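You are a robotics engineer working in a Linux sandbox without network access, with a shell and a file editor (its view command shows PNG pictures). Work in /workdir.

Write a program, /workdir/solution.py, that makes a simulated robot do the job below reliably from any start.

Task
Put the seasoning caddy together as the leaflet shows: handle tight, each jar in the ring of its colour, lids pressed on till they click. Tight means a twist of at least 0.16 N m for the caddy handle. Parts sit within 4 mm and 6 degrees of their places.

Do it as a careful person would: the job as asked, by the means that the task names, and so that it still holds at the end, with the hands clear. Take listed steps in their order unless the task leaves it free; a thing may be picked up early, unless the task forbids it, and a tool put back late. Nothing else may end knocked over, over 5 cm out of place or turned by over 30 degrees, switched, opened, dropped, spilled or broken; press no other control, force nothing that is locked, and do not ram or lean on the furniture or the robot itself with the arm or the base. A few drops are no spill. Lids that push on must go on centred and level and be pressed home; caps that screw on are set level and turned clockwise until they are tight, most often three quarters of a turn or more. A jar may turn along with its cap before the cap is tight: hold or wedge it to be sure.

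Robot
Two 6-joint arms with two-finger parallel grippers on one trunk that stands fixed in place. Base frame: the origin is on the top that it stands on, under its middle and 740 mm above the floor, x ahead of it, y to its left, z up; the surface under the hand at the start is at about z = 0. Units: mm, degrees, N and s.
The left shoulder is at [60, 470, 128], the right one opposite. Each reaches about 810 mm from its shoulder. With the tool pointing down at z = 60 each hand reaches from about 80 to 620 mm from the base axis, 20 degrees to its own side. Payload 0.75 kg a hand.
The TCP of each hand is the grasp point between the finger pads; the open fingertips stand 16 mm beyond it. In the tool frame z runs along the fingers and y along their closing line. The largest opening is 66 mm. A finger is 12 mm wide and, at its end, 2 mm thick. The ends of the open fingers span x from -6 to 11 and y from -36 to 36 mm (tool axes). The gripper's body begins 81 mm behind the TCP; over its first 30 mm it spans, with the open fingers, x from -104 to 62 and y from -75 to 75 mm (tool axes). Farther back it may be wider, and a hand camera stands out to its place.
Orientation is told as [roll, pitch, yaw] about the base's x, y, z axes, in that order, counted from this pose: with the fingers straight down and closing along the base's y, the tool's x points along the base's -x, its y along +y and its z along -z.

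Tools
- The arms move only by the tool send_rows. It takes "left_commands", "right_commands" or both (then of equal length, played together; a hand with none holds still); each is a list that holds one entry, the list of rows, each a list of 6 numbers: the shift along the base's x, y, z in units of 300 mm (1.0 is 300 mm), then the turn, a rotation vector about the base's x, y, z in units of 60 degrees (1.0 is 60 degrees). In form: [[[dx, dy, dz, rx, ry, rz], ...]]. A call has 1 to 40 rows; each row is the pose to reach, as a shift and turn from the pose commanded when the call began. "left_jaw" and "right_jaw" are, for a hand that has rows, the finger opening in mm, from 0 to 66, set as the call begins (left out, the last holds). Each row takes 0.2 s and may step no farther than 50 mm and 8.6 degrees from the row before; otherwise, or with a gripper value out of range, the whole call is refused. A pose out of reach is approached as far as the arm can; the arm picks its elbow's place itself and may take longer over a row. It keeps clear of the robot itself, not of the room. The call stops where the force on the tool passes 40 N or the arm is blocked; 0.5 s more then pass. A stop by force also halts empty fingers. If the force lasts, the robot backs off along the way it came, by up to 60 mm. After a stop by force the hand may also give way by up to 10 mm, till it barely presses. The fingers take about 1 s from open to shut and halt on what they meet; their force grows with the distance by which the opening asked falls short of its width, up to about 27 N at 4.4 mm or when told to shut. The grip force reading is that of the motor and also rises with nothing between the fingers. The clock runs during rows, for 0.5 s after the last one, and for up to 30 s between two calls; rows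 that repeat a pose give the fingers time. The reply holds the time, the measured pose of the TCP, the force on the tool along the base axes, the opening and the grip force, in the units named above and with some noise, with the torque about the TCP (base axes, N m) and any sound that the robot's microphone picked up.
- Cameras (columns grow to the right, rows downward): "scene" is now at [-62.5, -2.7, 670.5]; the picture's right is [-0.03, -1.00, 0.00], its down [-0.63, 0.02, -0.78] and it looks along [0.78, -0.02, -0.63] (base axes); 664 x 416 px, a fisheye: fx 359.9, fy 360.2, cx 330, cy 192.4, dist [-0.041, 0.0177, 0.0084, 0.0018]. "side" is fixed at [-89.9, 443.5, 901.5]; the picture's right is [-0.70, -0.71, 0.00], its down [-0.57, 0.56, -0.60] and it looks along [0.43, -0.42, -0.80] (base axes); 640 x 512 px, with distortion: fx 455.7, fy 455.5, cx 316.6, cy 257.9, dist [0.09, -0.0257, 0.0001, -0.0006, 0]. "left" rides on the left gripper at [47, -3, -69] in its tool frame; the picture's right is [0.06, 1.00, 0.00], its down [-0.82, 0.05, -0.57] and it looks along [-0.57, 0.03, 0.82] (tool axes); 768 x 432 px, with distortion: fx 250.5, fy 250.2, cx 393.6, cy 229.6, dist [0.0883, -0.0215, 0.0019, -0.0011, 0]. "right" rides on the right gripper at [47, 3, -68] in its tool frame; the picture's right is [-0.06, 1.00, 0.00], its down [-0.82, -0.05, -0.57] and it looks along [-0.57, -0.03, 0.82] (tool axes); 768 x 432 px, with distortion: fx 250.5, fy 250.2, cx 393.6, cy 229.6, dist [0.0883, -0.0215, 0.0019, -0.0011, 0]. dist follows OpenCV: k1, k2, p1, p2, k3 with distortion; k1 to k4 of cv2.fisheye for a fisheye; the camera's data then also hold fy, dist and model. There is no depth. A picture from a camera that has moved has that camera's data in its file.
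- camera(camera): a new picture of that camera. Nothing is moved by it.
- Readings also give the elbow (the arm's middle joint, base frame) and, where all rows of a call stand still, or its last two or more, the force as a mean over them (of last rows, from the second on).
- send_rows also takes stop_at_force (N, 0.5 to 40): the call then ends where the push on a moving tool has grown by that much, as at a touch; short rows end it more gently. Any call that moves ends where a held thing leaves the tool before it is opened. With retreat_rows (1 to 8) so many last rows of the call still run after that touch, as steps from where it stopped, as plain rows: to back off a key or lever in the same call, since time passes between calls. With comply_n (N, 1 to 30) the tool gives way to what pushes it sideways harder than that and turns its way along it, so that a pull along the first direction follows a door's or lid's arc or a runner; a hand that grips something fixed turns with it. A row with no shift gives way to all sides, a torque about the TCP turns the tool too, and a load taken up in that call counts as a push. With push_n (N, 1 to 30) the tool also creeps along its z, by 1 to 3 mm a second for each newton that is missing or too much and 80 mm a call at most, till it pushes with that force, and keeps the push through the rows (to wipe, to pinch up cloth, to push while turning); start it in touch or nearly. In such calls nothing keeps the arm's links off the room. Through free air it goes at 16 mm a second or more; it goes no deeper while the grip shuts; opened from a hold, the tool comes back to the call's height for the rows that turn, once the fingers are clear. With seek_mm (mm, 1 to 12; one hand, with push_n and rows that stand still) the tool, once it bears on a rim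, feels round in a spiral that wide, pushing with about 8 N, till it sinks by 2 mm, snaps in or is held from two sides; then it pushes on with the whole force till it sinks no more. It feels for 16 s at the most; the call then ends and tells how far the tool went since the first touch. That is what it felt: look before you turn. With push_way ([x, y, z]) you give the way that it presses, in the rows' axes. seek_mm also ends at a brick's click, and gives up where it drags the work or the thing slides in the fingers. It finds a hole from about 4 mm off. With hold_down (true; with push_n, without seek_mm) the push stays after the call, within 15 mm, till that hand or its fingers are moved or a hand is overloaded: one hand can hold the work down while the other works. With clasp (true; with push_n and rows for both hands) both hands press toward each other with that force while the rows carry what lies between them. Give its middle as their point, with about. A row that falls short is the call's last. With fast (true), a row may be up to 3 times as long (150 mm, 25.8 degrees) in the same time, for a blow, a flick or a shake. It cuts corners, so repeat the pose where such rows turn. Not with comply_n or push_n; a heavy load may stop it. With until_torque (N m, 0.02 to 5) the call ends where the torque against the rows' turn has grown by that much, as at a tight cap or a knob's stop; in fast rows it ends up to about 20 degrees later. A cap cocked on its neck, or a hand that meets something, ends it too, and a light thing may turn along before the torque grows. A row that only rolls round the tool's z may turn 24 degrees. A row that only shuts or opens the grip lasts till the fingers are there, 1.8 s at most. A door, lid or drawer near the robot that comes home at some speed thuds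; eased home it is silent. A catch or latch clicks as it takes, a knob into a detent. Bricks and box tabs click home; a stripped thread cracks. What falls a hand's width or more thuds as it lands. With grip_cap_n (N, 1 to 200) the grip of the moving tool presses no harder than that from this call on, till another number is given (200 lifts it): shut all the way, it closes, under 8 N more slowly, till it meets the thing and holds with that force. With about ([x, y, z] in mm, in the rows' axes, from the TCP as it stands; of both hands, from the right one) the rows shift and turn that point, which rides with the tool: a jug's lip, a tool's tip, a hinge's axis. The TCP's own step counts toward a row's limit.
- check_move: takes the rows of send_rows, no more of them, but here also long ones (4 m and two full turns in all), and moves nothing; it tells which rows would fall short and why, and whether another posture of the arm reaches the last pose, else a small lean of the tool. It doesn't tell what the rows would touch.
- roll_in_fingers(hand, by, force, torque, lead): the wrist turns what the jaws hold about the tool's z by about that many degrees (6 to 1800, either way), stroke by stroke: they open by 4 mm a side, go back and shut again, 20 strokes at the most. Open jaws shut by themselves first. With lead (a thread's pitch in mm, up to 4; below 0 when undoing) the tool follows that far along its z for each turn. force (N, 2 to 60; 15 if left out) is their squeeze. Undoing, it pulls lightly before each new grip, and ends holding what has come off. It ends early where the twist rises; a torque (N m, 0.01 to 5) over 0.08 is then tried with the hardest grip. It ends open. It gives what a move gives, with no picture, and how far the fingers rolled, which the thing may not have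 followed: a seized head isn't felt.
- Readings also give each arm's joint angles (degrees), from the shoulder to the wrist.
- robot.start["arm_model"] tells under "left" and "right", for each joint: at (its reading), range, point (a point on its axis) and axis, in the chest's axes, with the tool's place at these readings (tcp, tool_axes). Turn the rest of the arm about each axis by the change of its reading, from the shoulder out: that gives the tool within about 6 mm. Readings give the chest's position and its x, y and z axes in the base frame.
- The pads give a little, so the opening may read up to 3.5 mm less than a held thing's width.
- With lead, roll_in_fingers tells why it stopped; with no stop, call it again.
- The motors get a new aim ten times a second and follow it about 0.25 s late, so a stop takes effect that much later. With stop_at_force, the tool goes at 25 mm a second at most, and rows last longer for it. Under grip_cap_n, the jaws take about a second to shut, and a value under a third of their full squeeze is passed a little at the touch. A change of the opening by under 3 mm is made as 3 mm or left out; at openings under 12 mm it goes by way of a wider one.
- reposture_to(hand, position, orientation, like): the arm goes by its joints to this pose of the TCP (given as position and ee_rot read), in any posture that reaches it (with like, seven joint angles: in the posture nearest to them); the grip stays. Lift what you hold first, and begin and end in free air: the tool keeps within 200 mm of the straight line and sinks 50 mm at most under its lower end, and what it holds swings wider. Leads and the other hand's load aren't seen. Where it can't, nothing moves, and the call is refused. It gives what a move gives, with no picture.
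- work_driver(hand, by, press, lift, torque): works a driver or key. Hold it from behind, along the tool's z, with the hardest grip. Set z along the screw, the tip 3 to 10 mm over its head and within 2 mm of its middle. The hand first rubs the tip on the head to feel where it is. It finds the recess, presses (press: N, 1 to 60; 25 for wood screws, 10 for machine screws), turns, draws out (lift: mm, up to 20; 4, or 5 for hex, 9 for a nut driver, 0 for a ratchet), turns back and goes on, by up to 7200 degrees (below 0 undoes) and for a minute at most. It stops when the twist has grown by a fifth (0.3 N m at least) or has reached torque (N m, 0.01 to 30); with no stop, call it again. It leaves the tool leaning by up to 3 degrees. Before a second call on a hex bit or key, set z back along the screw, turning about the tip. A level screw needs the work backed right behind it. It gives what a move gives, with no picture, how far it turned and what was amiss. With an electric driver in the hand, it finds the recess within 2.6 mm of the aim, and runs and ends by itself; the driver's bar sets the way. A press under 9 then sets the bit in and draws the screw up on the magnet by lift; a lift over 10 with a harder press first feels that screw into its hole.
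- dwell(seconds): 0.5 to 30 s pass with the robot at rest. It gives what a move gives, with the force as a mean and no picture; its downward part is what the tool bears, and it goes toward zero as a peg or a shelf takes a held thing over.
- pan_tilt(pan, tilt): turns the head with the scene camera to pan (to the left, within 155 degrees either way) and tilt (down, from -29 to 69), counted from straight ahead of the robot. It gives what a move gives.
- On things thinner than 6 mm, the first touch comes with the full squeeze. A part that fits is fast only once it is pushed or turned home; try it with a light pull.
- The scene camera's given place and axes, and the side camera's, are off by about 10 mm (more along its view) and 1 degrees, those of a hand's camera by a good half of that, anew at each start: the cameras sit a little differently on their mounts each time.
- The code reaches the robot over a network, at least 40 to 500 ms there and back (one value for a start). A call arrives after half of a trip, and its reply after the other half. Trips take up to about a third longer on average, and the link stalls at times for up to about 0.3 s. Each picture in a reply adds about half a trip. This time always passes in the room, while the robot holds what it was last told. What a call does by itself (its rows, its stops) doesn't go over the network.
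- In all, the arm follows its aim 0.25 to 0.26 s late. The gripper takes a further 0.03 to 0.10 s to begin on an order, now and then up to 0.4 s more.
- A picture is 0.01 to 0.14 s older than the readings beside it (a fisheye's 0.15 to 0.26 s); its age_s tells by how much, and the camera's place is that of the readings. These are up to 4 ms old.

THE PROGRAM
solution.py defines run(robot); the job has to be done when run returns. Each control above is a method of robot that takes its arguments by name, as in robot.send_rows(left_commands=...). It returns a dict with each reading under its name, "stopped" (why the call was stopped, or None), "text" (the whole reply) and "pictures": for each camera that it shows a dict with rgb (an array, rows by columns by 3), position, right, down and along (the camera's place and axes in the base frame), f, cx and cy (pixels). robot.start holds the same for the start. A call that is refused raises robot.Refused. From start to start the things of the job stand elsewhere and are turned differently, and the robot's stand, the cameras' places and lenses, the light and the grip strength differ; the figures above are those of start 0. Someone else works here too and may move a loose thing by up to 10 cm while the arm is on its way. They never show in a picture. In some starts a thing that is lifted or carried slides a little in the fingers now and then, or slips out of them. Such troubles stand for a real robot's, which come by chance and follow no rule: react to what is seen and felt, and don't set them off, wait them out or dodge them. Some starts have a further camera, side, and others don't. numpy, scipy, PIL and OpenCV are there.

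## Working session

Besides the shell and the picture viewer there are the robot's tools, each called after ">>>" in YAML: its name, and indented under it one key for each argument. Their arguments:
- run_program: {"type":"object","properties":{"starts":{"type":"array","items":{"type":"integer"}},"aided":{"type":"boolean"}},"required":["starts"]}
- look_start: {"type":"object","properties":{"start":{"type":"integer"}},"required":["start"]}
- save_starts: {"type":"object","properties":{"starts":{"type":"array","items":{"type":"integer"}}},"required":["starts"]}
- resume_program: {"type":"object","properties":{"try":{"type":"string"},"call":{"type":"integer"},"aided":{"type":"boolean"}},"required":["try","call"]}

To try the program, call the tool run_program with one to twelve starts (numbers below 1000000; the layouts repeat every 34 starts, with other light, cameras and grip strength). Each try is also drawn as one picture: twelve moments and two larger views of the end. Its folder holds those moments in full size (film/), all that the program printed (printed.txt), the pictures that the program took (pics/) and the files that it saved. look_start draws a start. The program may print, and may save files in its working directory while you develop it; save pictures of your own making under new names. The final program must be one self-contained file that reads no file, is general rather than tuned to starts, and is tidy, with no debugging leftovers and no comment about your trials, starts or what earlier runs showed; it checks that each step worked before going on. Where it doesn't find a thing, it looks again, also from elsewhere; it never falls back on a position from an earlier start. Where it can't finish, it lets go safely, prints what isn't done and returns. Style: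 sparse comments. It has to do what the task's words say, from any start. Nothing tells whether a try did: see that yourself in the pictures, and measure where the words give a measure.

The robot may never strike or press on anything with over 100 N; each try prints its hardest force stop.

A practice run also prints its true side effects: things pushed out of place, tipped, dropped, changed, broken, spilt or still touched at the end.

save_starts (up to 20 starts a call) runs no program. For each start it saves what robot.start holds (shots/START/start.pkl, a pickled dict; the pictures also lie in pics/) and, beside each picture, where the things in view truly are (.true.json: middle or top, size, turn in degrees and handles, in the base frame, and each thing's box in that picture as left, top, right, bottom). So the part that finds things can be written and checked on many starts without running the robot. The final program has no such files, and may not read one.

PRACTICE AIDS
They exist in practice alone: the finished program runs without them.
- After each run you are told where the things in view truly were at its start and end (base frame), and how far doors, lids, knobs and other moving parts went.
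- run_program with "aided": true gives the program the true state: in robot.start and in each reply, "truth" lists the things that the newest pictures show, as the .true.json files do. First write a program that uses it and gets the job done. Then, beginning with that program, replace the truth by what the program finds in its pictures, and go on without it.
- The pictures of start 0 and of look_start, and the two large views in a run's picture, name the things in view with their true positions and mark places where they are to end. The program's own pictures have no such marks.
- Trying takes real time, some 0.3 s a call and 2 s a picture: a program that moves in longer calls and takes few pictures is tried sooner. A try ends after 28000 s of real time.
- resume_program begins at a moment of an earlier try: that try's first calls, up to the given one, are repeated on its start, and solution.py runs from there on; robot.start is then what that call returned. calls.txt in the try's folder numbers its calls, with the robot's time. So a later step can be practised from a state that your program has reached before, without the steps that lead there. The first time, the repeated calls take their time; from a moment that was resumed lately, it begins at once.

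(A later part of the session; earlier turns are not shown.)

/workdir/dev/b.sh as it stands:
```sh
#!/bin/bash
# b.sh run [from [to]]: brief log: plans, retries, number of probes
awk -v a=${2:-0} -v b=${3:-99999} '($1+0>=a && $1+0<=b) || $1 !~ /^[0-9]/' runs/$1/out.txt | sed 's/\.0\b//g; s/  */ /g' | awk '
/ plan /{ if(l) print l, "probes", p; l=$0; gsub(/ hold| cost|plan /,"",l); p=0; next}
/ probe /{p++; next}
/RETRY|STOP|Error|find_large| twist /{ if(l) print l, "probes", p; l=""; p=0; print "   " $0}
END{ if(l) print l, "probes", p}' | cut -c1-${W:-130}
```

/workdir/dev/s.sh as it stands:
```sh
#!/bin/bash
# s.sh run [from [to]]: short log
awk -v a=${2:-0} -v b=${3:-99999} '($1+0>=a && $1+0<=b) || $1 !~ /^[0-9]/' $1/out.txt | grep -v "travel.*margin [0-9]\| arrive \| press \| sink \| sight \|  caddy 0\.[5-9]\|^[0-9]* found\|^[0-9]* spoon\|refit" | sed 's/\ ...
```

```bash
cd /workdir && cat src/j_hands*
```

```text
# ---------------------------------------------------------------- taking and putting

class Grip:
    """How a kind of thing is held: a point of it lies between the pads at some depth of the fingers."""

    def __init__(self, point, depth, width, opening, pitches, frames=None, foot=((0, 0, 0),), hiding=0.0):
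        self.width, self.opening, self.narrow, self.foot = width, opening, width + 8, foot
        self.pad = np.array([3.0, 0, depth])
        holds = pose(tool_turn(0, pitches), point) @ flat(*-self.pad)
        self.holds = holds if frames is None else np.concatenate([frame @ holds for frame in frames])
        self.blind = np.resize(hiding * np.maximum(-pitches - 7.5, 0), len(self.holds))  # the cost of a foot behind the fingers
        self.turns = pose(spin(2, np.arange(0, 360, 15) if frames is None else np.zeros(1)))


STEEP, FLAT = np.arange(-30, 31, 7.5), np.r_[np.arange(-90, -37, 7.5), np.arange(37.5, 91, 7.5)]
GRIPS = {
    SPACER: Grip((0, 0, 15), 12, 16, 36, np.r_[STEEP, FLAT], hiding=0.03),
    HANDLE: Grip((0, 0, 32), 12, 12, 46, FLAT[np.abs(FLAT) > 40], hiding=2),
    JAR: Grip((0, 0, 52), 8, 52, 66, STEEP),
    LID: Grip((0, 0, 19.5), 11.5, 17.6, 40, STEEP),
    SPOON: Grip((0, 0, 85), 8, 9, 30, STEEP, [flat(0, 0, 0, a) for a in (90, -90)], hiding=1),
    PLATE: Grip((0, 0, -3), 10, 30, 52, STEEP, [flat(*42 * side, 0, bearing(side) + a) for side in SIDES for a in (0, 180)], np.c_[PINS, np.zeros(4)]),
}
GRIPS[SPACER].turns = np.concatenate([GRIPS[SPACER].turns, pose(spin(1, 180), 26 * UP) @ GRIPS[SPACER].turns])
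HOVER = 50.0


def squared_up(kind, M):
    """The pose of a round thing that leans, turned on its axis so that its y is level."""
    if kind in (PLATE, SPOON) or not 3 < lean_of(M) < 177:
        return M
    return pose(spin(2, bearing(M[:3, 2])) @ spin(1, lean_of(M)), M[:3, 3])


def next_probe(misses, play):
    """The likeliest offset of a hole, given the offsets at which it was missed."""
    spots = grid(6, 0.5)
    odds = (1 + (norm(spots) / 2) ** 2) ** -2
    for miss in misses:
        odds *= 1 - 0.9 / (1 + (norm(spots - miss) / play) ** 4)
    return spots[np.argmax(odds @ (1 / (1 + (norm(spots[:, None] - spots) / play) ** 4)))]


class Planner(Scout):
    """Chooses arms, holds and places to set things down in between."""

    def costs(self, arm, kind, M, without, holds=None, rise=HOVER, tight=False):
        """What each hold costs at each turn of a thing at this pose; infinite where it can't be had."""
        grip = GRIPS[kind]
        T = M @ grip.turns @ (grip.holds if holds is None else holds)[:, None]
        shape, T = T.shape[:2], T.reshape(-1, 4, 4)
        slack = np.minimum(arm.slack(T), arm.slack(shifted(T, rise * UP)) + 6)
        tilt, heel = 180 - lean_of(T), np.degrees(np.arcsin(np.abs(T[:, 2, 1]).clip(0, 1)))
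        cost, fit = np.full(len(T), np.inf), (slack > 1) & (tilt < 61) & (heel < 30)
        if fit.any():
            T, balls = T[fit], hand_balls(grip.narrow if tight else grip.opening)
            room = [self.room(arm, shifted(T, z * UP), balls, without) for z in (0, 6, 22, rise)]
            own = np.min([clearance(arm, shifted(T, z * UP), balls, [Thing(kind, M)]) for z in (3, 15, 30)], 0) if kind is not PLATE else 9
            free = np.minimum(np.min(room[1:], 0), own + 4)
            graze = np.maximum(2 - np.minimum(room[0] + 2.5, free), 0)
            cost[fit] = np.where(graze <= 3 * tight, 0.25 * np.maximum(8 - free, 0) ** 2 + 5 * graze ** 2 + 60 * tight, np.inf)
            cost[fit] += 0.15 * np.maximum(10 - foot_room(arm, T, grip.narrow), 0) ** 2
        cost += 0.02 * np.maximum(18 - slack, 0) ** 2 + (tilt / 20) ** 2 + (heel / 8) ** 2
        return cost.reshape(shape)

    def take_costs(self, thing, without=()):
        """The costs of each arm's holds on a thing. Where it is hemmed in, the fingers open only a little."""
        M = squared_up(thing.kind, thing.pose)
        for tight in (False, True):
            costs = np.array([self.costs(arm, thing.kind, M, [thing, *without], tight=tight).min(1) for arm in self.arms])
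            if np.isfinite(costs.min()):
                break
        return costs + self.grudges[thing.kind]

    def put_costs(self, kind, seat, without=()):
        costs = [self.costs(arm, kind, seat.pose, without, rise=max(seat.entry + 25, 40)).min(1) for arm in self.arms]
        return np.array(costs) + GRIPS[kind].blind * bool(seat.on)

    def free_spots(self, thing, r, near, count):
        """Level places on the table or a mat with this much room around, the handiest to some points first."""
        spots = patch((110, 500), (-420, 420), 15)
        others = [other for other in self.things if other is not thing]
        under = tops(others, spots[:, None] + circle(r + 8, 5, gap=10)[:, :3])
        spots[:, 2] = np.minimum(under.max(1), MAT_TOP)
        low = np.min(gaps(others, spots[:, None] + np.vstack([circle(r + 14, 7, gap=8), circle(r / 2, 7)])[:, :3]), 1)
        cost = sum(np.maximum(norm(spots[:, :2] - point[:2]) - 400, 0) ** 2 for point in near) / 100
        cost += 4 * np.maximum(60 - gaps(others, spots + 60 * UP, 90.0), 0) + 0.05 * norm(spots - self.base.pose[:3, 3])
        cost[(np.ptp(under, axis=1) > 0) | (low < 6) | (norm(spots - thing.middle) < 60)] = np.inf
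        best = []
        while len(best) < count and np.isfinite(cost.min()):
            best.append(flat(*spots[cost.argmin()]))
            cost[norm(spots - spots[cost.argmin()]) < 50] = np.inf
        return best

    def spoon_seats(self):
        return [Seat(self.plate, flat(*hole, -WELL, bearing(hole)), WELL, 1.0) for hole in SPOON_HOLES]

    def spare_seats(self, thing, near):
        """Places where a thing can be set down for a while."""
        kind = thing.kind
        if kind is PLATE:
            return [Seat(None, thing.pose @ flat(0, 0, 0, a)) for a in (0, 90, 180, 270)] + [
                Seat(self.base, flat(0, 0, PLATE_TOP, a), 10) for a in (90, 180, 270)]
        if kind is SPOON:
            return [seat for seat in self.spoon_seats() if self.occupant(kind, seat) in (None, thing)]
        poses = self.free_spots(thing, kind.high[0], near, 5) if kind is not HANDLE else []
        if kind is HANDLE or kind is SPACER and abs(thing.pose[2, 2]) < 0.7:
            poses += [spot @ laid(kind, a) for spot in self.free_spots(thing, kind.middle[2], near, 3) for a in range(0, 360, 45)]
        return [Seat(None, M) for M in poses]

    def plan(self, thing, seat):
        """The thing to move, the arm and hold for it, and where it goes: to its seat, or down for a better hold."""
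        takes, puts = self.take_costs(thing), self.put_costs(thing.kind, seat, [thing])
        best = ((takes + puts).min(), takes + puts, seat)
        if 12 + takes.min() + puts.min() < best[0]:
            near = [self.arms[costs.min(1).argmin()].shoulder for costs in (takes, puts)]
            for spare in self.spare_seats(thing, near):
                between = self.put_costs(thing.kind, spare, [thing])
                cost = 12 + (takes + between).min() + min((between + puts).min(), 100 + between.min())
                if cost < best[0]:
                    best = (cost, takes + between, spare)
        if best[0] > 60 and thing.kind is not PLATE:
            thing, best = self.make_room(thing, puts) or (thing, best)
        if not np.isfinite(best[0]):
            raise Retry("no hold on the " + thing.name + " gets it to its place", thing)
        side, hold = np.unravel_index(best[1].argmin(), best[1].shape)
        dbg('plan', thing.name, thing.middle, lean_of(thing.pose), self.arms[side].side, 'hold', hold, 'cost', best[0], takes.min(), puts.min(), 'to', best[2].pose[:3, 3], lean_of(best[2].pose), best[2] is seat)  #DBG
        return thing, side, hold, best[2]

    def make_room(self, thing, puts):
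        """A neighbour that is in the way of a good hold on a thing, and a plan to set it aside."""
        def worth(takes):
            return min((takes + puts).min(), 40 + takes.min(), 999)

        now = worth(self.take_costs(thing))
        others = [other for other in self.all_of(SPACER, HANDLE, JAR, LID) if other is not thing and not other.done]
        for other in sorted(others, key=lambda other: norm(other.middle - thing.middle))[:3]:
            if worth(self.take_costs(thing, [other])) < now - 20:
                takes = self.take_costs(other)
                options = [(takes + self.put_costs(other.kind, spare, [other]), spare) for spare in self.spare_seats(other, [other.middle])
                           if norm(spare.pose[:3, 3] - thing.middle) > 110]
                best = min(((costs.min(), costs, spare) for costs, spare in options), key=lambda option: option[0], default=(np.inf,))
                if np.isfinite(best[0]):
                    return other, best

    def best_turn(self, arm, kind, M, hold, without, rise=HOVER, tight=False):
        turns = GRIPS[kind].turns
        cost = self.costs(arm, kind, M, without, hold[None], rise, tight)[0] + np.abs(arm.joints(M @ turns @ hold)[:, 5] - arm.q[5]) / 120
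        if not np.isfinite(cost.min()):
            raise Retry("no free hold on the " + kind.name)
        return turns[cost.argmin()]


class Hands(Planner):
    """Takes things and puts them on their seats, guided by the hand's camera."""

    def spot(self, thing, view):
        """Corrects the pose of a thing from a close view."""
        for other in self.all_of(JAR, LID, HANDLE, SPOON):
            if other is not thing and (thing.kind is PLATE or norm(other.middle - view.pose[:3, 3]) < norm(thing.middle - view.pose[:3, 3]) - 30):
                view.hide_thing(other.kind, other.pose)
        least, score = 0.12 if thing.kind is SPOON else 0.25, -1
        free = np.r_[np.ones(5), 0.01 if thing.kind is SPOON else 1]  # seen edge-on, a spoon doesn't show its turn
        if thing.seat and thing.seat.on:
            score, M = examine(thing.kind, [thing.pose], [view], 1, free * (0.8 if thing.kind is JAR else 2))
        if score < 1.4 * least:
            score, M = examine(thing.kind, [thing.pose], [view], 4 if thing.kind is SPOON else 10, free * 3, 5)
        dbg('  spot', thing.name, score, apart(M, thing.pose), versus(thing.kind, M))  #DBG
        show(view, 'spot', (thing.kind.shape, M))  #DBG
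        if score < least:
            raise Retry("the " + thing.name + " is not where it was thought to be", thing)
        thing.pose = M

    def reach_for(self, arm, thing, hold):
        """Brings the open fingers around a thing."""
        kind, grip = thing.kind, GRIPS[thing.kind]
        thing.pose = squared_up(kind, thing.pose)
        tight = np.isinf(self.costs(arm, kind, thing.pose, [thing], hold[None]).min())
        thing.pose = thing.pose @ self.best_turn(arm, kind, thing.pose, hold, [thing], tight=tight)
        T, out = thing.pose @ hold, unit((thing.middle - arm.shoulder) * [1, 1, 0])
        aside = np.clip(8 - foot_room(arm, T, grip.opening), 0, 25)
        self.travel(arm, shifted(T, aside * out + HOVER * UP), grip.opening)
        self.spot(thing, self.shoot(arm))
        T = thing.pose @ hold
        if tight or aside > 2:
            arm.set_jaw(grip.narrow)
            T = shifted(T, np.clip(6 - foot_room(arm, T, grip.narrow), 0, 4) * (out - T[:3, 1] * (out @ T[:3, 1])) * [1, 1, 0])
        arm.follow(np.array([shifted(T, z * UP) for z in (36, 24, 14)]))
        arm.arrive(shifted(T, 3.5 * UP), [grip.pad], 1.3, 3, 0.6)
        if arm.force[2] < BUMP:
            arm.sink_to(T)
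        if norm(apart(arm.tool, T)[:3]) > 6:
            raise Retry("the fingers don't get around the " + thing.name, thing)

    @staticmethod
    def shut(arm, thing, width):
        arm.set_jaw(0)
        if abs(arm.width + 1.5 - width) > 4.5:
            raise Retry("the fingers missed the " + thing.name, thing)

    def take(self, arm, thing, hold):
        self.reach_for(arm, thing, hold)
        T, pad = thing.pose @ hold, flat(*GRIPS[thing.kind].pad)
        self.shut(arm, thing, GRIPS[thing.kind].width)
        dbg('  closed', arm.width, twist(inverse(T) @ arm.tool))  #DBG
        stray = twist(inverse(arm.tool @ pad) @ T @ pad) * [1, 0, 1, 0, 1, 0]
        thing.seat = None
        arm.load, arm.grip = thing, pad @ untwist(stray) @ inverse(hold @ pad)
        arm.rise(HOVER)
        self.feel_load(arm)

    @staticmethod
    def feel_load(arm):
        thing = arm.load
        if arm.width < GRIPS[thing.kind].width - 6:
            arm.load = None
            raise Retry("the " + thing.name + " has slipped out of the fingers", thing)

    def check_load(self, arm, view, doubt):
        """Measures how the load sits in the fingers. In doubt, it may have slid or tipped by much."""
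        self.feel_load(arm)
        kind, tool = arm.load.kind, arm.tool
        frame, M = tool @ flat(*GRIPS[kind].pad), tool @ arm.grip
        heels = np.arange(-8, 9, 4) if kind in (JAR, LID) else np.zeros(1)
        tips = frame @ pose((spin(0, heels)[:, None] @ spin(1, np.arange(-16, 17, 2))).reshape(-1, 3, 3)) @ inverse(frame) @ M
        if kind is SPOON:
            shown = stick_alone(view, M)
            guesses = peaks(kind.held, tips, [shown], np.outer(np.arange(-3, 3.1, 0.5), tool[:3, 1]), 1.2, 1)
            spread, lead = [0.7, 1, 0.7, 2, 3, 1], 1.0
        else:
            shown = view
            guesses = peaks(kind.held, tips, [shown], grid(12, 1) @ tool[:3, [0, 2, 1]].T, 2.0, 10)
            spread, lead = [2, 0.7, 2, 1.5, 4, 3], 1.25 if doubt else 1.5
        fits = [Fit(kind.held, M, [shown], [1, 0.7, 1, 1, 2, 3], (4, 3, 2, 1.5), frame),
                max((Fit(kind.held, guess, [shown], spread, (4, 3, 2, 1.5), frame) for _, guess in guesses), key=lambda fit: fit.support)]
        found = fits[int(fits[1].support > lead * fits[0].support)].pose
        dbg('  load', arm.width, *[x for fit in fits for x in (fit.share, fit.count, twist(inverse(frame) @ fit.pose @ inverse(M) @ frame))], 'alt' * (found is not fits[0].pose), versus(kind, found))  #DBG
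        show(view, 'load', (kind.held, found))  #DBG
        arm.grip = inverse(tool) @ found
        view.hide_thing(kind, found)

    def check_caddy(self, view):
        """Corrects the pose of the caddy from a close view."""
        shown, shape = self.caddy()
        moved = search(shape, [shown.pose @ flat(0, 0, 0, a) for a in range(-6, 7, 2)], [view], grid(8, 1), 1.2)[1]
        fits = [Fit(shape, M, [view], [2, 2, 0.7, 0.15, 0.15, 0.7], (4, 3, 2, 1.5)) for M in (shown.pose, moved)]
        fit = fits[int(fits[1].share > fits[0].share + 0.12)]
        dbg('  caddy', *[x for fit in fits for x in (fit.share, fit.count, apart(fit.pose, shown.pose))], versus(shown.kind, fit.pose))  #DBG
        show(view, 'caddy', (shape, fit.pose))  #DBG
        if fit.count > 40 and fit.share < 0.3:
            raise Retry("the caddy is not where it was", self.base)
        if fit.count > 40:
            self.move_caddy(levelled(fit.pose) @ inverse(shown.pose) @ self.base.pose)

    def line_up(self, arm, seat, turned, doubt):
        """Holds the load over its seat and measures both; tells by how far the aim had to be mended."""
        thing = arm.load
        self.travel(arm, shifted(seat.pose @ turned @ inverse(arm.grip), (seat.entry + 22) * UP))
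        view, before = self.shoot(arm), inverse(seat.pose) @ arm.tool @ arm.grip
        self.check_load(arm, view, doubt)
        if seat.on and thing is not self.plate:
            self.check_caddy(view)
        return norm(apart(inverse(seat.pose) @ arm.tool @ arm.grip, before)[:2])

    def put(self, arm, seat):
        """Feels for the seat with the load, and looks anew after every few misses."""
        thing, misses, arm.clicked = arm.load, [], False
        turned = self.best_turn(arm, thing.kind, seat.pose, inverse(arm.grip), [thing], seat.entry + 25)
        for attempt in range(14):
            if attempt in (0, 2, 6, 10) and self.line_up(arm, seat, turned, attempt > 0) > 1.2:
                misses = []
            T, foot = seat.pose @ turned @ inverse(arm.grip), carry(arm.grip @ inverse(turned), GRIPS[thing.kind].foot)
            aim = shifted(T, next_probe(misses, seat.play))
            arm.arrive(shifted(aim, (seat.entry + 4) * UP), foot, 0.6 * seat.play if seat.on else 3.0)
            touch = self.lower(arm, aim, seat.entry, 3.5 if thing.kind is JAR else 5.5)
            miss = np.mean(carry(touch, foot) - carry(T, foot), 0)
            dbg('   probe', aim[:2, 3] - T[:2, 3], miss - seat.entry * UP)  #DBG
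            home = miss[2] < max(seat.entry - (10 if thing.kind is SPACER else 20), 3.5)
            if not seat.on or (self.press(arm, home) if thing.kind is LID else home):
                return self.let_go(arm, seat, turned)
            misses.append(miss * [1, 1, 0])
            arm.rise(seat.entry + 8 - miss[2], learn=0.0)
            if thing.kind is SPOON and 1.5 < abs(miss[2] - seat.entry) < 10:
                arm.grip = arm.grip @ flat(0, 0, seat.entry - miss[2])
        raise Retry("the " + thing.name + " doesn't go into its place", self.base)

    @staticmethod
    def lower(arm, home, entry, push):
        """Lowers the hand step by step, gently at the entry and at home, till the load bears; gives the pose of the first touch."""
        high, idle, poses = entry + 4, arm.force[2], []
        lead = arm.tool[:3, 3] - home[:3, 3] - high * UP
        while high > -10:
            high -= 3.5 if high > entry - 5 else np.clip(high - 2, 3.5, 9)
            arm.sink_to(shifted(home, high * UP))
            now, lag = arm.tool[2, 3] - home[2, 3], arm.tool[:3, 3] - home[:3, 3] - high * UP - lead
            poses.append(arm.tool)
            dbg('    sink', high, now, arm.force - idle * UP, (arm.tool - home)[:2, 3])  #DBG
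            if arm.force[2] - idle > (push if now > 2 else 3.5) or lag[2] > (7 if now > 2 else 4) or norm(lag[:2]) > 6:
                break
        return next(T for T in poses if T[2, 3] < poses[-1][2, 3] + 1)

    @staticmethod
    def press(arm, home):
        """Presses ever harder on what is nearly home; tells whether it has clicked in."""
        for _ in range(14 * home):
            if arm.clicked or norm(arm.force) > 34 or arm.push(2.5)["stopped"]:
                break
            dbg('    press', arm.tool[:3, 3], arm.force, 'snap' * arm.clicked)  #DBG
        return arm.clicked

    def let_go(self, arm, seat, turned):
        thing, arm.load = arm.load, None
        thing.seat, thing.pose = seat, seat.pose @ turned
        if thing.kind is LID and seat.on:
            seat.thing, thing.done = thing, True
        arm.relax()
        arm.set_jaw(GRIPS[thing.kind].opening)
        arm.rise(HOVER)
        if thing.kind is SPOON:
            M = self.look_on(seat, SPOON, self.look(thing.middle + 40 * UP, 170, 25 * seat.pose[:2, 0], [arm]))
            if M is None:
                raise Retry("the spoon doesn't show in its hole", thing)
            thing.pose = M
        elif not thing.done:
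            self.spot(thing, self.shoot(arm))
```

```bash
cd /workdir && cat src/k_job*
```

```text
# ---------------------------------------------------------------- the job

TIGHT = 0.18  # N m, with a margin


class Job(Hands):
    def __init__(self, robot):
        super().__init__(robot)
        self.twist, self.grudges = 0.0, {kind: np.zeros((2, len(grip.holds))) for kind, grip in GRIPS.items()}
        self.kept = {}  #DBG

    def insist(self, step, tries):
        """Repeats a step till it tells that it is through, and mends what goes wrong."""
        trouble, faults = None, 0
        for _ in range(tries):
            try:
                if trouble:
                    self.recover(trouble.doubted)
                trouble = None
                checkpoint(self)  #DBG
                if step():
                    return
            except Retry as why:
                dbg('RETRY', why)  #DBG
                trouble, faults = why, faults + 1
                if faults > 7:
                    break
        raise GiveUp(trouble or "too many tries")

    def fill(self, kind, seats):
        """Moves one thing of this kind toward its seat; tells whether all seats are filled."""
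        self.find_all(kind)
        for thing in self.all_of(kind):
            if thing.seat in seats and not thing.seat.thing and thing.seat.holds(thing):
                thing.seat.thing, thing.done = thing, True
                dbg('DONE', thing.name, apart(thing.pose, thing.seat.pose)[:3], self.arms[0].clock, self.arms[1].clock)  #DBG
        if all(seat.thing for seat in seats):
            return True
        thing, seat = self.next_pair(kind, [seat for seat in seats if not seat.thing])
        if kind is not LID and seat.holds(thing):
            thing.seat = seat
        else:
            self.move(*self.plan(thing, seat))
        return False

    def move(self, thing, side, choice, seat):
        """Takes a thing and puts it on a seat. A hold that fails is the less liked from then on."""
        arm, hold = self.arms[side], GRIPS[thing.kind].holds[choice]
        if thing is self.plate and seat.on:
            self.travel(arm, shifted(seat.pose @ hold, 60 * UP), 66)
            self.check_caddy(self.shoot(arm))
        try:
            self.take(arm, thing, hold)
            self.put(arm, seat)
        except Retry:
            self.grudges[thing.kind][side] += 1 + 4 * (np.arange(len(GRIPS[thing.kind].holds)) == choice)
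            raise

    def next_pair(self, kind, seats):
        """The seat that is hardest to fill, and the handiest thing for it."""
        things = [thing for thing in self.all_of(kind) if not thing.done]
        takes = [self.take_costs(thing) for thing in things]
        pairs = []
        for seat in seats:
            puts, occupant = self.put_costs(kind, seat, things), self.occupant(kind, seat)
            options = [(min((take + puts).min(), 14 + take.min() + puts.min(), 999), i) for i, take in enumerate(takes)
                       if seat.colour in (None, things[i].colour) and occupant in (None, things[i])]
            if options:
                cost, i = min(options)
                pairs.append((np.mean([min(option[0], 60) for option in options]) if cost < 999 else -1, things[i], seat))
        if not pairs:
            raise Retry("a " + kind.name + " is missing")
        return max(pairs, key=lambda pair: pair[0])[1:]

    def set_down(self, arm):
        """Puts the load on one of the handiest spare places."""
        thing = arm.load
        seats = self.spare_seats(thing, [arm.shoulder])
        costs = [self.costs(arm, thing.kind, seat.pose, [thing], inverse(arm.grip)[None]).min() + 50 * (seat.on is self.base)
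                 for seat in seats]
        for seat in [seats[i] for i in np.argsort(costs) if np.isfinite(costs[i])][:3]:
            try:
                return self.put(arm, seat)
            except Retry:
                if not arm.load:
                    raise
        raise Retry("there is no room to set down the " + thing.name)

    def lay_down(self, arm):
        """Lowers a load where it is, till it bears, and lets go of it."""
        idle = arm.force[2]
        while arm.load:
            arm.sink(6)
            if arm.force[2] > idle + 8 or self.room(arm, arm.tool[None], self.balls(arm, arm.width))[0] < -8:
                arm.load = None
                self.free_hand(arm)

    def free_hand(self, arm):
        if arm.load:
            self.set_down(arm)
        elif not arm.parked:
            arm.relax()
            arm.set_jaw(max(arm.width, 20) + 10)
            arm.rise(40)

    def recover(self, doubted):
        for arm in self.arms:
            self.free_hand(arm)
        if doubted in (self.plate, self.base):
            self.find_large(doubted)
        elif doubted in self.things:
            self.find_again(doubted)

    def tighten(self):
        """Screws the handle down stroke by stroke, bearing on it so that the base stays; tells whether it is tight."""
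        handle, hold = self.all_of(HANDLE)[0], pose(DOWNWARD, 86 * UP)
        arm = min(self.arms, key=lambda arm: self.costs(arm, HANDLE, handle.pose, [handle], hold[None]).min())
        self.reach_for(arm, handle, hold)
        arm.roll_to(-164)
        friction = np.mean([arm.roll_to(angle) for angle in range(-159, -143, 3)])
        for stroke in range(9):
            self.shut(arm, handle, 27.5)
            arm.sink(1.5)
            twist = 0.0
            while arm.meant[5] < 136 and twist < 0.5 * TIGHT:
                if arm.roll_to(arm.meant[5] + 16) - friction > 0.6 * TIGHT:
                    twist = np.mean([arm.roll_to(arm.meant[5] + 2) for _ in range(6)][1:]) - friction
                    dbg('  twist', stroke, arm.q[5], friction, twist, arm.force)  #DBG
            arm.set_jaw(46)
            arm.sink(-0.8)
            sure, self.twist = twist > 1.4 * TIGHT or self.twist >= TIGHT, max(self.twist, twist)
            self.check_caddy(self.shoot(arm))
            if sure:
                break
            arm.roll_to(-144)
        arm.rise(HOVER)
        handle.pose = self.base.pose @ flat(0, 0, PLATE_TOP)
        return self.twist >= TIGHT

    def steps(self):
        """The leaflet's steps: a kind of thing and its seats."""
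        yield SPACER, [Seat(self.base, flat(*pin, BOARD_TOP), 36) for pin in PINS]
        yield PLATE, [Seat(self.base, flat(0, 0, PLATE_TOP), 10, 1.2)]
        yield HANDLE, [Seat(self.base, flat(0, 0, PLATE_TOP + 4), 8, 1.3)]
        yield JAR, [Seat(self.plate, flat(*ring, -WELL), WELL, 1.5, colour) for colour, ring in self.rings.items()]
        yield LID, [Seat(jar, flat(0, 0, 63), 3.5) for jar in self.all_of(JAR)]
        yield SPOON, self.spoon_seats()

    def work(self):
        for kind, seats in self.steps():
            seats = self.kept.setdefault(kind, seats)  #DBG
            self.insist(lambda: self.fill(kind, seats), 8 + 4 * len(seats))
            if kind is HANDLE:
                if self.twist >= TIGHT: continue  #DBG
                self.insist(self.tighten, 3)

    def wind_up(self):
        """Frees the hands, takes them out of the way and tells what isn't done."""
        for step, arm in itertools.product((self.free_hand, self.lay_down, self.park), self.arms):
            try:
                step(arm)
            except Retry as why:
                print(f"The {arm.side} hand: {why}")
        for kind in (SPACER, PLATE, HANDLE, JAR, LID, SPOON):
            short = max(self.LOOSE.count(kind), 1) - sum(thing.done for thing in self.all_of(kind))
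            if short:
                print(f"Not done: {short} x {kind.name}")
        if self.twist < TIGHT:
            print("Not done: the handle isn't tight")


def run(robot):
    job = Job(robot)
    try:
        job.take_stock()
        job.work()
    except (GiveUp, Retry) as why:
        print("Can't go on:", why)
    finally:
        job.wind_up()
```

```bash
cd /workdir && cat src/b_arm.py; dev/b.sh 033_start48 430 460 | cut -c1-220
```

```text
# ---------------------------------------------------------------- arms

ELBOW_SET, UPPER_RISE, FOREARM, WRIST_TO_TCP = 59.55, 300.0, 300.0, 199.8
JOINT_LOW = np.array([-170.0, -100, 24, -100, 14, -167])
JOINT_HIGH = np.array([170.0, 67, 174, 100, 122, 167])
JOINT_PLAY = np.array([0.25, 0.54, 0.47, 0.12, 0.13, 0.29])
JOINT_GIVE = np.array([0.4, 0.54, 0.56, 1.0, 1.8, 1.8])  # degrees a N m
BUMP = 12.0  # N, more than the joints' friction shows


def forward(q):
    """The tool's pose from the shoulder for joint angles q."""
    q = np.asarray(q, float)
    upper = spin(2, q[..., 0]) @ spin(1, q[..., 1])
    fore = upper @ spin(1, q[..., 2])
    R = fore @ spin(2, q[..., 3]) @ spin(1, q[..., 4]) @ spin(2, q[..., 5])
    return pose(R, upper @ [ELBOW_SET, 0, UPPER_RISE] + fore[..., 2] * FOREARM + R[..., 2] * WRIST_TO_TCP)


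def backward(T):
    """Joint angles for poses from the shoulder; the elbow's is negative beyond reach."""
    wrist = T[..., :3, 3] - T[..., :3, 2] * WRIST_TO_TCP
    out, high = norm(wrist[..., :2]), wrist[..., 2]
    upper, bent = np.hypot(ELBOW_SET, UPPER_RISE), np.arctan2(ELBOW_SET, UPPER_RISE)
    cosine = (out ** 2 + high ** 2 - upper ** 2 - FOREARM ** 2) / (2 * upper * FOREARM)
    fold = np.arccos(np.clip(cosine, -1, 1))
    lift = np.arctan2(out, high) - np.arctan2(FOREARM * np.sin(fold), upper + FOREARM * np.cos(fold)) - bent
    q0, q1, q2 = bearing(wrist), np.degrees(lift), np.degrees(fold + bent)
    W = np.swapaxes(spin(2, q0) @ spin(1, q1 + q2), -1, -2) @ T[..., :3, :3]
    q5 = np.degrees(np.arctan2(W[..., 2, 1], -W[..., 2, 0]))
    return np.stack([q0, q1, q2 - 500 * np.maximum(cosine - 1, 0), bearing(W[..., :3, 2]), lean_of(W), q5], -1)


def sag(q):
    """By how much the joints' aims must differ from q to bear the arm's weight."""
    upper, fore = np.sin(np.radians([q[..., 1] + 11.2, q[..., 1] + q[..., 2]]))
    tool = forward(q * [0, 1, 1, 1, 1, 1])[..., 0, 2]
    elbow = 0.55 * fore + 0.2 * tool
    return -np.stack([0 * tool, 0.85 * upper + elbow, elbow, 0 * tool, 0.3 * tool, 0 * tool], -1)


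def straight(A, B, step=20.0, angle=6.0):
    """Poses along a straight line, without the first."""
    shift, rotation = B[:3, 3] - A[:3, 3], twist(B @ inverse(A))[3:]
    n = int(max(norm(shift) / step, norm(rotation) / angle)) + 1
    t = np.arange(1, n + 1)[:, None] / n
    return pose(turn(t * rotation) @ A[:3, :3], A[:3, 3] + t * shift)


class Arm:
    """One arm. Poses are true ones: the readings put right by the calibration."""

    SPREAD = np.array([0.8, 0.6, 0.6, 2.5, 2.5, 3.5, 5.0, 4.0, 6.0, 0.6, 0.6, 0.6,
                       1.5, 1.5, 0.5, 0.1, 0.1, 0.1])

    def __init__(self, robot, side):
        self.robot, self.side = robot, side
        start = robot.start
        self.shoulder = np.add(start["arm_model"][side]["point"][1], start["chest position"])
        self.errors = np.zeros(18)  # joint offsets, camera mount, shoulder mount
        self.note(start)
        self.anchor()
        self.lens = inverse(self.read_pose(start)) @ camera_pose(start["pictures"][side])
        self.load, self.grip = None, None  # the thing held, and its pose in the tool's frame
        self.parked, self.clicked = False, False

    def read_pose(self, reply):
        R = Rotation.from_euler("xyz", reply[self.side + "_ee_rot"], degrees=True).as_matrix()
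        return pose(R @ DOWNWARD, reply[self.side + "_position"])

    def note(self, reply):
        self.q = backward(shifted(self.read_pose(reply), -self.shoulder))
        self.width, self.force = reply[self.side + "_width"], np.array(reply[self.side + "_contact_force"])
        self.clock = reply["clock"]  #DBG

    def tool_at(self, q, errors=None):
        errors = self.errors if errors is None else errors
        return shifted(untwist(errors[12:]) @ forward(q + errors[:6]), self.shoulder)

    def mount(self, errors=None):
        errors = self.errors if errors is None else errors
        return pose(turn(errors[9:12]) @ self.lens[:3, :3], self.lens[:3, 3] + errors[6:9])

    @property
    def tool(self):
        return self.tool_at(self.q)

    def joints(self, T):
        q = backward(inverse(untwist(self.errors[12:])) @ shifted(T, -self.shoulder)) - self.errors[:6]
        q[..., 5] = wrap(q[..., 5])
        return q

    def slack(self, T):
        """How many degrees the tightest joint has to spare at these poses."""
        q = self.joints(T)
        return np.minimum(q - JOINT_LOW, JOINT_HIGH - q).min(-1)

    def within_reach(self, T, pull=0.0):
        """The pose, drawn toward the middle of the arm's range as far as needed, and then some."""
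        out = (T[:3, 3] - self.shoulder) * [1, 1, 0]
        options = shifted(T, np.arange(0, 200, 5)[:, None] * unit(out) * np.sign(350 - norm(out)))
        return options[min(np.argmax(self.slack(options) > -1) + int(pull / 5), 39)]

    def route(self, A, B):
        """Poses from A to B by the joints, with a load kept as level as the arm allows."""
        ends = self.joints(np.array([A, B]))
        steps = np.abs(apart(*(self.tool_at(np.linspace(*ends, 13)[part]) for part in (slice(1, 13), slice(12)))))
        t = np.linspace(0, 1, int(12 * max(norm(steps[:, :3]).max() / 44, norm(steps[:, 3:]).max() / 7.6)) + 2)[1:, None]
        path = self.tool_at(ends[0] + t * (ends[1] - ends[0]))
        if self.load:
            axes = path[:, :3, :3] @ self.grip[:3, 2]
            wanted = unit((1 - t) * (A[:3, :3] @ self.grip[:3, 2]) + t * axes[-1])
            righting = np.array([swing(a, b) for a, b in zip(axes, wanted)])
            for share in (1, 0.6, 0.3) if norm(righting).max() < 60 else ():
                level = pose(turn(share * righting) @ path[:, :3, :3], path[:, :3, 3])
                if self.load.kind is JAR or self.slack(level).min() > -1.5:
                    return level
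        return path

    def aims_for(self, joints):
        """The aims that lead through these joint angles, each joint aimed ahead by its friction band."""
        last, aims = self.meant, [self.aim]
        lead = self.aim - last - sag(last)
        for q in joints:
            moves = np.abs(q - last) > 0.04
            lead = np.where(moves, np.sign(q - last) * JOINT_PLAY, lead * [0, 1, 1, 1, 1, 1])
            last = np.where(moves, q, last)
            aim = last + sag(last) + lead
            step = apart(forward(aim), forward(aims[-1]))
            aims += list(np.linspace(aims[-1], aim, int(max(norm(step[:3]) / 47, norm(step[3:]) / 8.2)) + 2)[1:])
        return np.array(aims[1:])

    def send(self, aims, jaw=None, learn=0.0):
        """Plays the aims as rows. A share of the miss, in free air, is put down to the aim lying elsewhere."""
        T, origin = forward(aims), forward(self.aim)
        rows = np.c_[(T[:, :3, 3] - origin[:3, 3]) / 300, twist(T @ inverse(origin))[:, 3:] / 60]
        options = {self.side + "_commands": [rows.round(6).tolist()]}
        if jaw is not None:
            options[self.side + "_jaw"] = float(np.clip(jaw, 0, 66))
        expected = self.q
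        for middle in aims - sag(aims):
            expected = np.clip(expected, middle - JOINT_PLAY, middle + JOINT_PLAY)
        try:
            reply = self.robot.send_rows(**options)
        except self.robot.Refused as why:
            raise Retry(f"a move was refused: {why}")
        self.note(reply)
        self.clicked |= "snap" in reply["text"] or "click" in reply["text"]
        self.aim = aims[-1] + learn * (self.q - expected)
        dbg(self.side, len(rows), 'learn', learn, 'miss', apart(forward(self.q), forward(expected)), 'dq', 10 * (self.q - expected), 'q', self.q, 'F', self.force, 'w', self.width, reply['stopped'] or '', to='arm')  #DBG
        if reply["stopped"] or "out of reach" in reply["text"]:
            self.anchor()
        return reply

    def anchor(self):
        """Takes up the aim anew after the robot has set it by itself."""
        self.aim, self.meant, self.landings = self.q + sag(self.q), self.q, 0

    def run(self, joints, jaw=None, learn=1.0, pressing=False):
        if np.minimum(joints - JOINT_LOW, JOINT_HIGH - joints).min() < -6:
            raise Retry("a pose is out of reach")
        aims, self.meant = self.aims_for(joints), joints[-1]
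        if learn == 1:
            self.landings = 0
        for part in np.array_split(aims, (len(aims) + 39) // 40):
            reply = self.send(part, jaw, learn)
            if reply["stopped"] and not pressing:
                raise Retry("the hand was stopped: " + reply["stopped"])
        return reply

    def follow(self, path, **options):
        return self.run(self.joints(path), **options)

    def rise(self, height, **options):
        goal = self.within_reach(shifted(self.tool, height * UP))
        return self.follow(np.concatenate([straight(self.tool, goal, 15), [goal]]), **options)

    def sink_to(self, T, **options):
        return self.follow(np.concatenate([straight(self.tool_at(self.meant), T, 5), [T]]), learn=0.0, **options)

    def sink(self, depth, **options):
        return self.sink_to(shifted(self.tool_at(self.meant), -depth * UP), **options)

    def roll_to(self, angle):
        """Turns the last joint alone; gives the torque against a clockwise turn."""
        path = np.linspace(self.meant, np.r_[self.meant[:5], angle], int(abs(angle - self.meant[5]) / 8.1) + 2)
        return self.run(path[1:], learn=0.0)[self.side + "_wrist_torque"][2]

    def push(self, force):
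        """Presses straight down by so much more: each joint is aimed as far ahead as it gives."""
        levers = (forward(self.q + np.eye(6))[:, 2, 3] - forward(self.q)[2, 3]) * np.degrees(0.001)
        return self.run(np.tile(self.meant - force * levers * JOINT_GIVE, (2, 1)), learn=0.0, pressing=True)

    def relax(self):
        """Stops pressing, and stays where it is."""
        self.meant, ease = self.q, self.q + sag(self.q)
        return self.send(np.linspace(self.aim, ease, int(np.abs(ease - self.aim).max() / 2) + 2)[1:])

    def set_jaw(self, width):
        return self.send(self.aim[None], width)

    def arrive(self, T, points, within, tries=4, stroke=1.0):
        """Comes down on a pose, always from the same side, till these points of the tool are true to it or it meets something."""
        q = self.joints(T)
        back = self.joints(shifted(T, 12 * UP)) - q
        back = stroke * np.where(back < 0, -1, 1) * np.maximum(np.abs(back), 0.5)
        for attempt in range(tries):
            self.landings += 1
            self.run(q + back * np.array([1, 1, 0.5, 0, 0])[:, None], learn=max(0.9 / self.landings, 0.25))
            miss = carry(self.tool, points) - carry(T, points)
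            dbg('    arrive', miss.mean(0), norm(miss[:, :2]).max())  #DBG
            there = norm(miss[:, :2]).max() < within * (1 + 0.15 * attempt) and np.abs(miss[:, 2]).max() < 3
            if there or miss[:, 2].min() > 3 and self.force[2] > BUMP:
                break


433 jar [512 -345 33.1] 0.01 right 4 0.00 0.00 0.00 to [336 -75.6 18] 0.00 True probes 0
   440 RETRY the fingers missed the jar
449 jar [335 -274 43.8] 0.01 right 3 1.28 1.14 0.00 to [252 -72.9 18] 0.00 True probes 0
```

```bash
cd /workdir && W=170 dev/s.sh runs/033_start48 433 441; grep -nE '^ *(43[5-9]|440) ' runs/033_start48/arm.txt | cut -c1-230
```

```text
433 spot jar 0.73 [0 0.7 0 0 0 0] T[-4.1 -1 0] tilt 0/0
433 DONE jar [0 0.7 0] 417.60 654.10
433 plan jar [512 -345 33.1] 0.01 right hold 4 cost 0.00 0.00 0.00 to [336 -75.6 18] 0.00 True
435 spot jar 0.55 [-1.4 -3.2 0 0 0 0] T[-3.9 5.8 0.1] tilt 0/0
440 RETRY the fingers missed the jar
364:436 right 3 learn 1.00 miss [-2.9 0.5 0.7 0 -0.3 0] dq [1.6 -7.4 10.8 -0.5 -6.4 1.1] q [14.2 25.1 84.0 2.5 69.0 44.6] F [0.4 0.6 1.6] w 65.30 
365:437 right 5 learn 0.90 miss [1.9 0.5 1.7 0 0 0.2] dq [0 2.8 -8.0 0 5.5 -1.9] q [14.0 26.8 83.2 2.5 68.5 44.3] F [-0.6 0.1 7.6] w 65.70 
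366:438 right 5 learn 0.45 miss [1.3 0.6 1.2 0.1 -0.1 -0.2] dq [0 1.1 -4.3 0.7 2.3 1.8] q [14.0 26.6 83.5 2.6 68.2 44.7] F [-1.8 1.1 10.1] w 65.70 
367:439 right 2 learn 0.00 miss [1.3 0.5 4.7 0.1 -0.3 0] dq [0 -3.1 -4.3 0.4 3.8 -0.2] q [14.0 26.5 83.8 2.6 67.8 44.7] F [2.1 1.1 14.1] w 65.70 
368:440 right 1 learn 0.00 miss [1.0 -0.9 2.3 -0.1 -0.1 -0.1] dq [-1.0 -0.9 -3.3 -1.1 3.3 0.5] q [13.9 26.7 83.9 2.4 67.7 44.7] F [0.2 0 12.5] w 7.60 
```

```bash
cd /workdir && W=170 dev/s.sh runs/033_start48 440 520 | grep -vE 'sink|arrive' | head -50; cat src/d_shapes.py | sed -n 60,181p
```

```text
440 RETRY the fingers missed the jar
449 plan jar [335 -274 43.8] 0.01 right hold 3 cost 1.28 1.14 0.00 to [252 -72.9 18] 0.00 True
451 spot jar 0.77 [-0.5 -0.3 -0.7 0 0 0] T[-5.2 -0.7 0.1] tilt 0/0
455 closed 51.50 [0.1 -1.7 0 0.2 0 -0.1]
458 load 51.50 0.34 161 [0.2 0 -0.2 -0.3 0.1 -0.3] 0.37 158 [0.3 -0.1 -0.3 -1 0.1 1.5] T[-4.7 0 0] tilt 1/1
467 probe [0 0] [0.9 0.4 -31.6]
471 spot jar 0.77 [1.3 0.1 0 0 0 0] T[-4.8 -0.1 -0.1] tilt 0/0
471 DONE jar [1.3 0.1 0] 417.60 706.30
471 plan jar [494 -381 32.4] 0.01 right hold 3 cost 1.28 1.14 0.00 to [336 -76.1 17.9] 0.00 True
473 spot jar 0.61 [-0.1 0 0.2 0 0 0] T[-5.3 -0.3 -0.5] tilt 0/0
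477 closed 51.20 [0.2 -1 1.2 0.1 0.2 0]
480 load 51.20 0.38 159 [-0.2 0.4 -0.2 -0.4 0 -0.5] 0.34 159 [0.1 0.4 -0.7 -0.3 1.9 -0.1] T[-4.4 0.1 0.6] tilt 0/0
491 probe [0 0] [-0.5 1.1 -31.6]
495 spot jar 0.62 [-0.3 0.8 0 0 0 0] T[-4.4 -0.2 0.1] tilt 0/0
495 DONE jar [-0.3 0.8 0] 417.60 741.40
495 plan lid [141 -133 13.6] 0.00 right hold 4 cost 0.09 0.00 0.00 to [339 8.7 81.1] 0.00 True
497 spot lid 0.74 [-0.2 0 0.7 0 0 0] T[-105 37.3 -8.8] tilt 0/0
502 closed 17.20 [-0.6 -2.1 1.3 0.4 0.1 0.2]
505 load 17.20 0.77 91 [0.4 0.1 -0.9 -0.5 0.5 0.1] 0.77 91 [0.4 0.1 -0.9 -0.5 0.5 0.1] T[95.9 178 89.2] tilt 1/0
512 probe [0 0] [0 0.6 -2.7]
519 plan lid [373 -524 12.3] 0.01 right hold 4 cost 0.00 0.00 0.00 to [255 9.9 81.3] 0.00 True
        points = points - self.at
        return norm(points[..., :2]) < np.interp(points[..., 2], self.z, self.r, 0, 0) - 0.15


class Board(Shape):
    """A board with marks on its top and turned parts that stand on it."""

    def __init__(self, half, low, high, marks=(), posts=()):
        self.half, self.low, self.high, self.posts = half * np.ones(2), low, high, posts
        self.fixed = np.vstack(square(half, low) + square(half, high) + list(marks))

    def lines(self, eye):
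        return np.vstack([self.fixed] + [post.lines(eye) for post in self.posts])

    def covers(self, points):
        height = points[..., 2]
        inside = (np.abs(points[..., :2]) < self.half).all(-1) & (height > self.low) & (height < self.high)
        for post in self.posts:
            inside |= post.covers(points)
        return inside


class Pile(Shape):
    """A thing and some further marks on it, as it shows past the things that stand on it."""

    sight = np.r_[1.0, 2, np.arange(4, 120, 6)]

    def __init__(self, thing, marks, things):
        self.shape, self.pose, self.marks, self.things = thing.kind.shape, thing.pose, marks, things

    def lines(self, eye):
        return np.vstack([self.shape.lines(eye)] + self.marks)

    def covers(self, points):
        return self.shape.covers(points) | (gaps(self.things, carry(self.pose, points), 2.0) < 1.5)


class Spoon(Shape):
    """A stick with half an ellipsoid on top, its hollow toward x. The stick shows from a height on."""

    def __init__(self, shown, r=4.5, top=80, middle=(3.6, 0, 96), half=(7, 10.4, 14.1)):
        self.stick = Lathe([(r, shown), (r, top)], [(r, shown)])
        self.middle, self.half = np.array(middle, float), np.array(half, float)

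    def lines(self, eye):
        eye_ = (eye - self.middle) / self.half
        way, far = unit(eye_), norm(eye_)
        ring = circle(1, 0, gap=0.2).reshape(-1, 2, 3)
        limb = np.sqrt(1 - far ** -2) * ring @ turn(swing(UP, way)).T + [way / far, 0 * way]
        bowl = np.concatenate([np.roll(ring, 1, -1), limb[limb[:, 0, 0] < -0.2]]) * self.half
        return np.vstack([self.stick.lines(eye), np.c_[bowl[:, 0] + self.middle, unit(bowl[:, 1])]])

    def covers(self, points):
        inner = (points - self.middle) / self.half
        return self.stick.covers(points) | (norm(inner) < 0.97) & (inner[..., 0] < 0)


def block(half_x, half_y, low, high, x=0.0, y=0.0, corner=0.0):
    return x, y, (low + high) / 2, half_x, half_y, (high - low) / 2, corner


def drum(r, low, high, x=0.0, y=0.0):
    return block(r, r, low, high, x, y, r)


class Kind:
    """What a thing looks like, at rest and in the hand, and the room it takes."""

    def __init__(self, name, shape, solids, held=None):
        self.name, self.shape, self.held, self.solids = name, shape, held or shape, np.array(solids, float)
        self.low = (self.solids[:, :3] - self.solids[:, 3:6]).min(0)
        self.high = (self.solids[:, :3] + self.solids[:, 3:6]).max(0)
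        self.middle = (self.low + self.high) / 2

    def skin(self):
        """Points over its surface."""
        points = []
        for x, y, z, half_x, half_y, half_z, corner in self.solids:
            rim = circle(half_x, 0, gap=10)[:, :3] if corner == half_x else np.vstack(square((half_x, half_y), 0))[::2, :3]
            points += [rim + [x, y, height] for height in np.linspace(z - half_z, z + half_z, int(half_z / 10) + 2)]
            if half_x > 50:
                points.append(grid(half_x, 18) + [x, y, z - half_z])
        return np.vstack(points)


SIDES = np.array([(1, 0), (0, 1), (-1, 0), (0, -1)], float)
PINS, RINGS, SPOON_HOLES = 80 * CORNERS, 42 * CORNERS, 74 * SIDES
LABELS = [side for corner in CORNERS for side in square((28, 6), 0.2, *corner * [42, 85])]
RACK_HOLES = [(0, y) for y in (-105, -35, 35, 105)]
BOARD_TOP, PLATE_TOP, MAT_TOP = 18.0, 50.0, 10.0
WELL = PLATE_TOP - BOARD_TOP

BASE = Kind("base", Board(94.7, 4.2, 16.6, posts=[Lathe([(2.9, 18), (2.9, 52), (1.8, 54)], [(2.9, 18.2), (1.8, 54)], c) for c in PINS]
                          + [Lathe([(7.9, 18), (7.9, 44), (2.9, 44), (2.9, 60), (1.9, 62)], [(7.8, 18), (7.9, 44), (2.8, 44.4), (1.9, 62)])]),
            [block(95, 95, 0, 18), drum(8, 0, 44), drum(3, 0, 62)] + [drum(3, 0, 54, *c) for c in PINS])
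PLATE = Kind("plate", Board(93, -6, 0, [circle(r, 0.25, *c, 5) for c in RINGS for r in (27.1, 34)] + [circle(3.9, 0)]
                            + [circle(4.05, 0, *c) for c in PINS] + [circle(5.6, 0, *c) for c in SPOON_HOLES]),
             [block(93, 93, -6, 0)] + [drum(8, -26, 0, *c) for c in SPOON_HOLES])
SPACER = Kind("spacer", Lathe([(7.9, 0), (7.9, 26)], [(7.9, 0), (7.9, 26), (4.3, 0), (4.3, 26)], gap=1.5), [drum(8, 0, 26)])
HANDLE = Kind("handle", Lathe([(8.9, 0), (8.9, 14), (5.9, 22.5), (5.9, 60.3), (13.7, 68.8), (13.7, 90), (10, 93.3)],
                              [(8.9, 0)]),
              [drum(9, 0, 18), drum(6, 0, 70), drum(14, 64, 94)])
JAR = Kind("jar", Lathe([(25.7, 1.5), (25.7, 50)], [(25.7, 1.5), (25.7, 50), (25.9, 66)]), [drum(26.5, 0, 66)],
           Lathe([(25.7, 1.5), (25.7, 50)], [(25.7, 1.5), (25.7, 50), (25.9, 66), (22.7, 66)]))
LID = Kind("lid", Lathe([(22, 0), (22, 6), (26, 6), (26, 11), (8.8, 11), (8.8, 23.5), (7, 26)], [(26, 6), (26, 11), (8.8, 11), (8.8, 23.5)]),
           [drum(26.5, 0, 12), drum(9, 0, 26)])
SPOON = Kind("spoon", Spoon(29), [drum(4.5, 0, 85), block(4.5, 10.5, 82, 110, corner=4)],
             Lathe([(4.5, 0), (4.5, 40)], [(4.5, 0)], gap=1.0))
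JAR.shape.manner = JAR.held.manner = "smooth"
RACK = Kind("rack", Board((14, 125), 10, 37, [circle(5.6, 37, *c) for c in RACK_HOLES] + square((125, 158), MAT_TOP, -95)),
            [block(125, 158, 0, MAT_TOP, -95), block(14, 125, 0, 37)])
MAT = Kind("mat", Board((125, 145), 0, MAT_TOP), [block(125, 145, 0, MAT_TOP)] + [drum(2.5, 0, 22, x, 115) for x in range(-98, 99, 49)])
LEAFLET = Kind("leaflet", Board((148.5, 210.7), -0.5, 0), [block(151, 213, -120, 0)])
LEAFLET_LEAN = flat(0, 0, 6) @ pose(spin(1, -60)) @ flat(148.5, 0)
WALLS = Kind("walls", None, [block(100, 2000, 0, 2000, 305), block(2000, 100, 0, 2000, y=-745), block(300, 100, 0, 2000, y=900)])
TRUNK = Kind("trunk", None, [drum(55, 0, 45), drum(45, 0, 300, -10), drum(90, 250, 800, -60)])
IDLE_HAND = Kind("idle hand", None, [drum(45, -20, 400), drum(115, 65, 400)])
ARM_FOOT = Kind("arm's foot", None, [drum(106, 0, 80), drum(72, 0, 170)])
FOOT_ZONE = Kind("zone that an arm shuns", None, [block(110, 110, 0, 82, corner=90), drum(78, 0, 170)])
```

```bash
cd /workdir && cat > dev/t99.py <<'E'
import glob,re,collections,numpy as np
res=collections.defaultdict(list)
for run in sorted(glob.glob('runs/0[23][0-9]_start*')):
    if run[5:8]<'028': continue
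    try: out=open(run+'/out.txt').read().splitlines(); arm=open(run+'/arm.txt').read().splitlines()
    except: continue
    A={}
    for l in arm:
        m=re.match(r'\s*(\d+) .*miss \[(.*?)\].*F \[(.*?)\]',l)
        if m: A[int(m[1])]=(np.array(m[2].split(),float),np.array(m[3].split(),float))
    kind=None
    for l in out:
        m=re.match(r'\s*(\d+)\s+plan (\w+)',l)
        if m: kind=m[2]
        m=re.match(r'\s*(\d+)\s+closed',l)
        if m and int(m[1])-1 in A:
            miss,F=A[int(m[1])-1]; res[kind].append((F[2],miss[2]))
for k,v in res.items():
    v=np.array(v); print(k,len(v),np.percentile(v[:,0],[0,50,90,99,100]).round(1),np.percentile(v[:,1],[0,50,90,99,100]).round(1))
E
python3 dev/t99.py
```

```text
spacer 108 [-0.1  2.2  3.6  6.4 10.6] [-1.4  0.2  1.1  7.4 10. ]
plate 23 [1.4 2.4 3.1 3.7 3.7] [-1.2  0.1  0.7  2.3  2.8]
handle 27 [0.9 2.3 3.3 7.2 8.5] [-2.5  0.1  0.9  3.   3.6]
jar 86 [1.1 2.4 3.1 3.4 3.7] [-2.2  0.2  0.8  4.  16.7]
lid 84 [-0.2  2.3  3.1  3.6  3.8] [-1.1  0.   0.8  2.7  7. ]
spoon 98 [-0.1  2.3  3.1  3.7  4.3] [-1.3  0.1  1.1  2.6  2.7]
```

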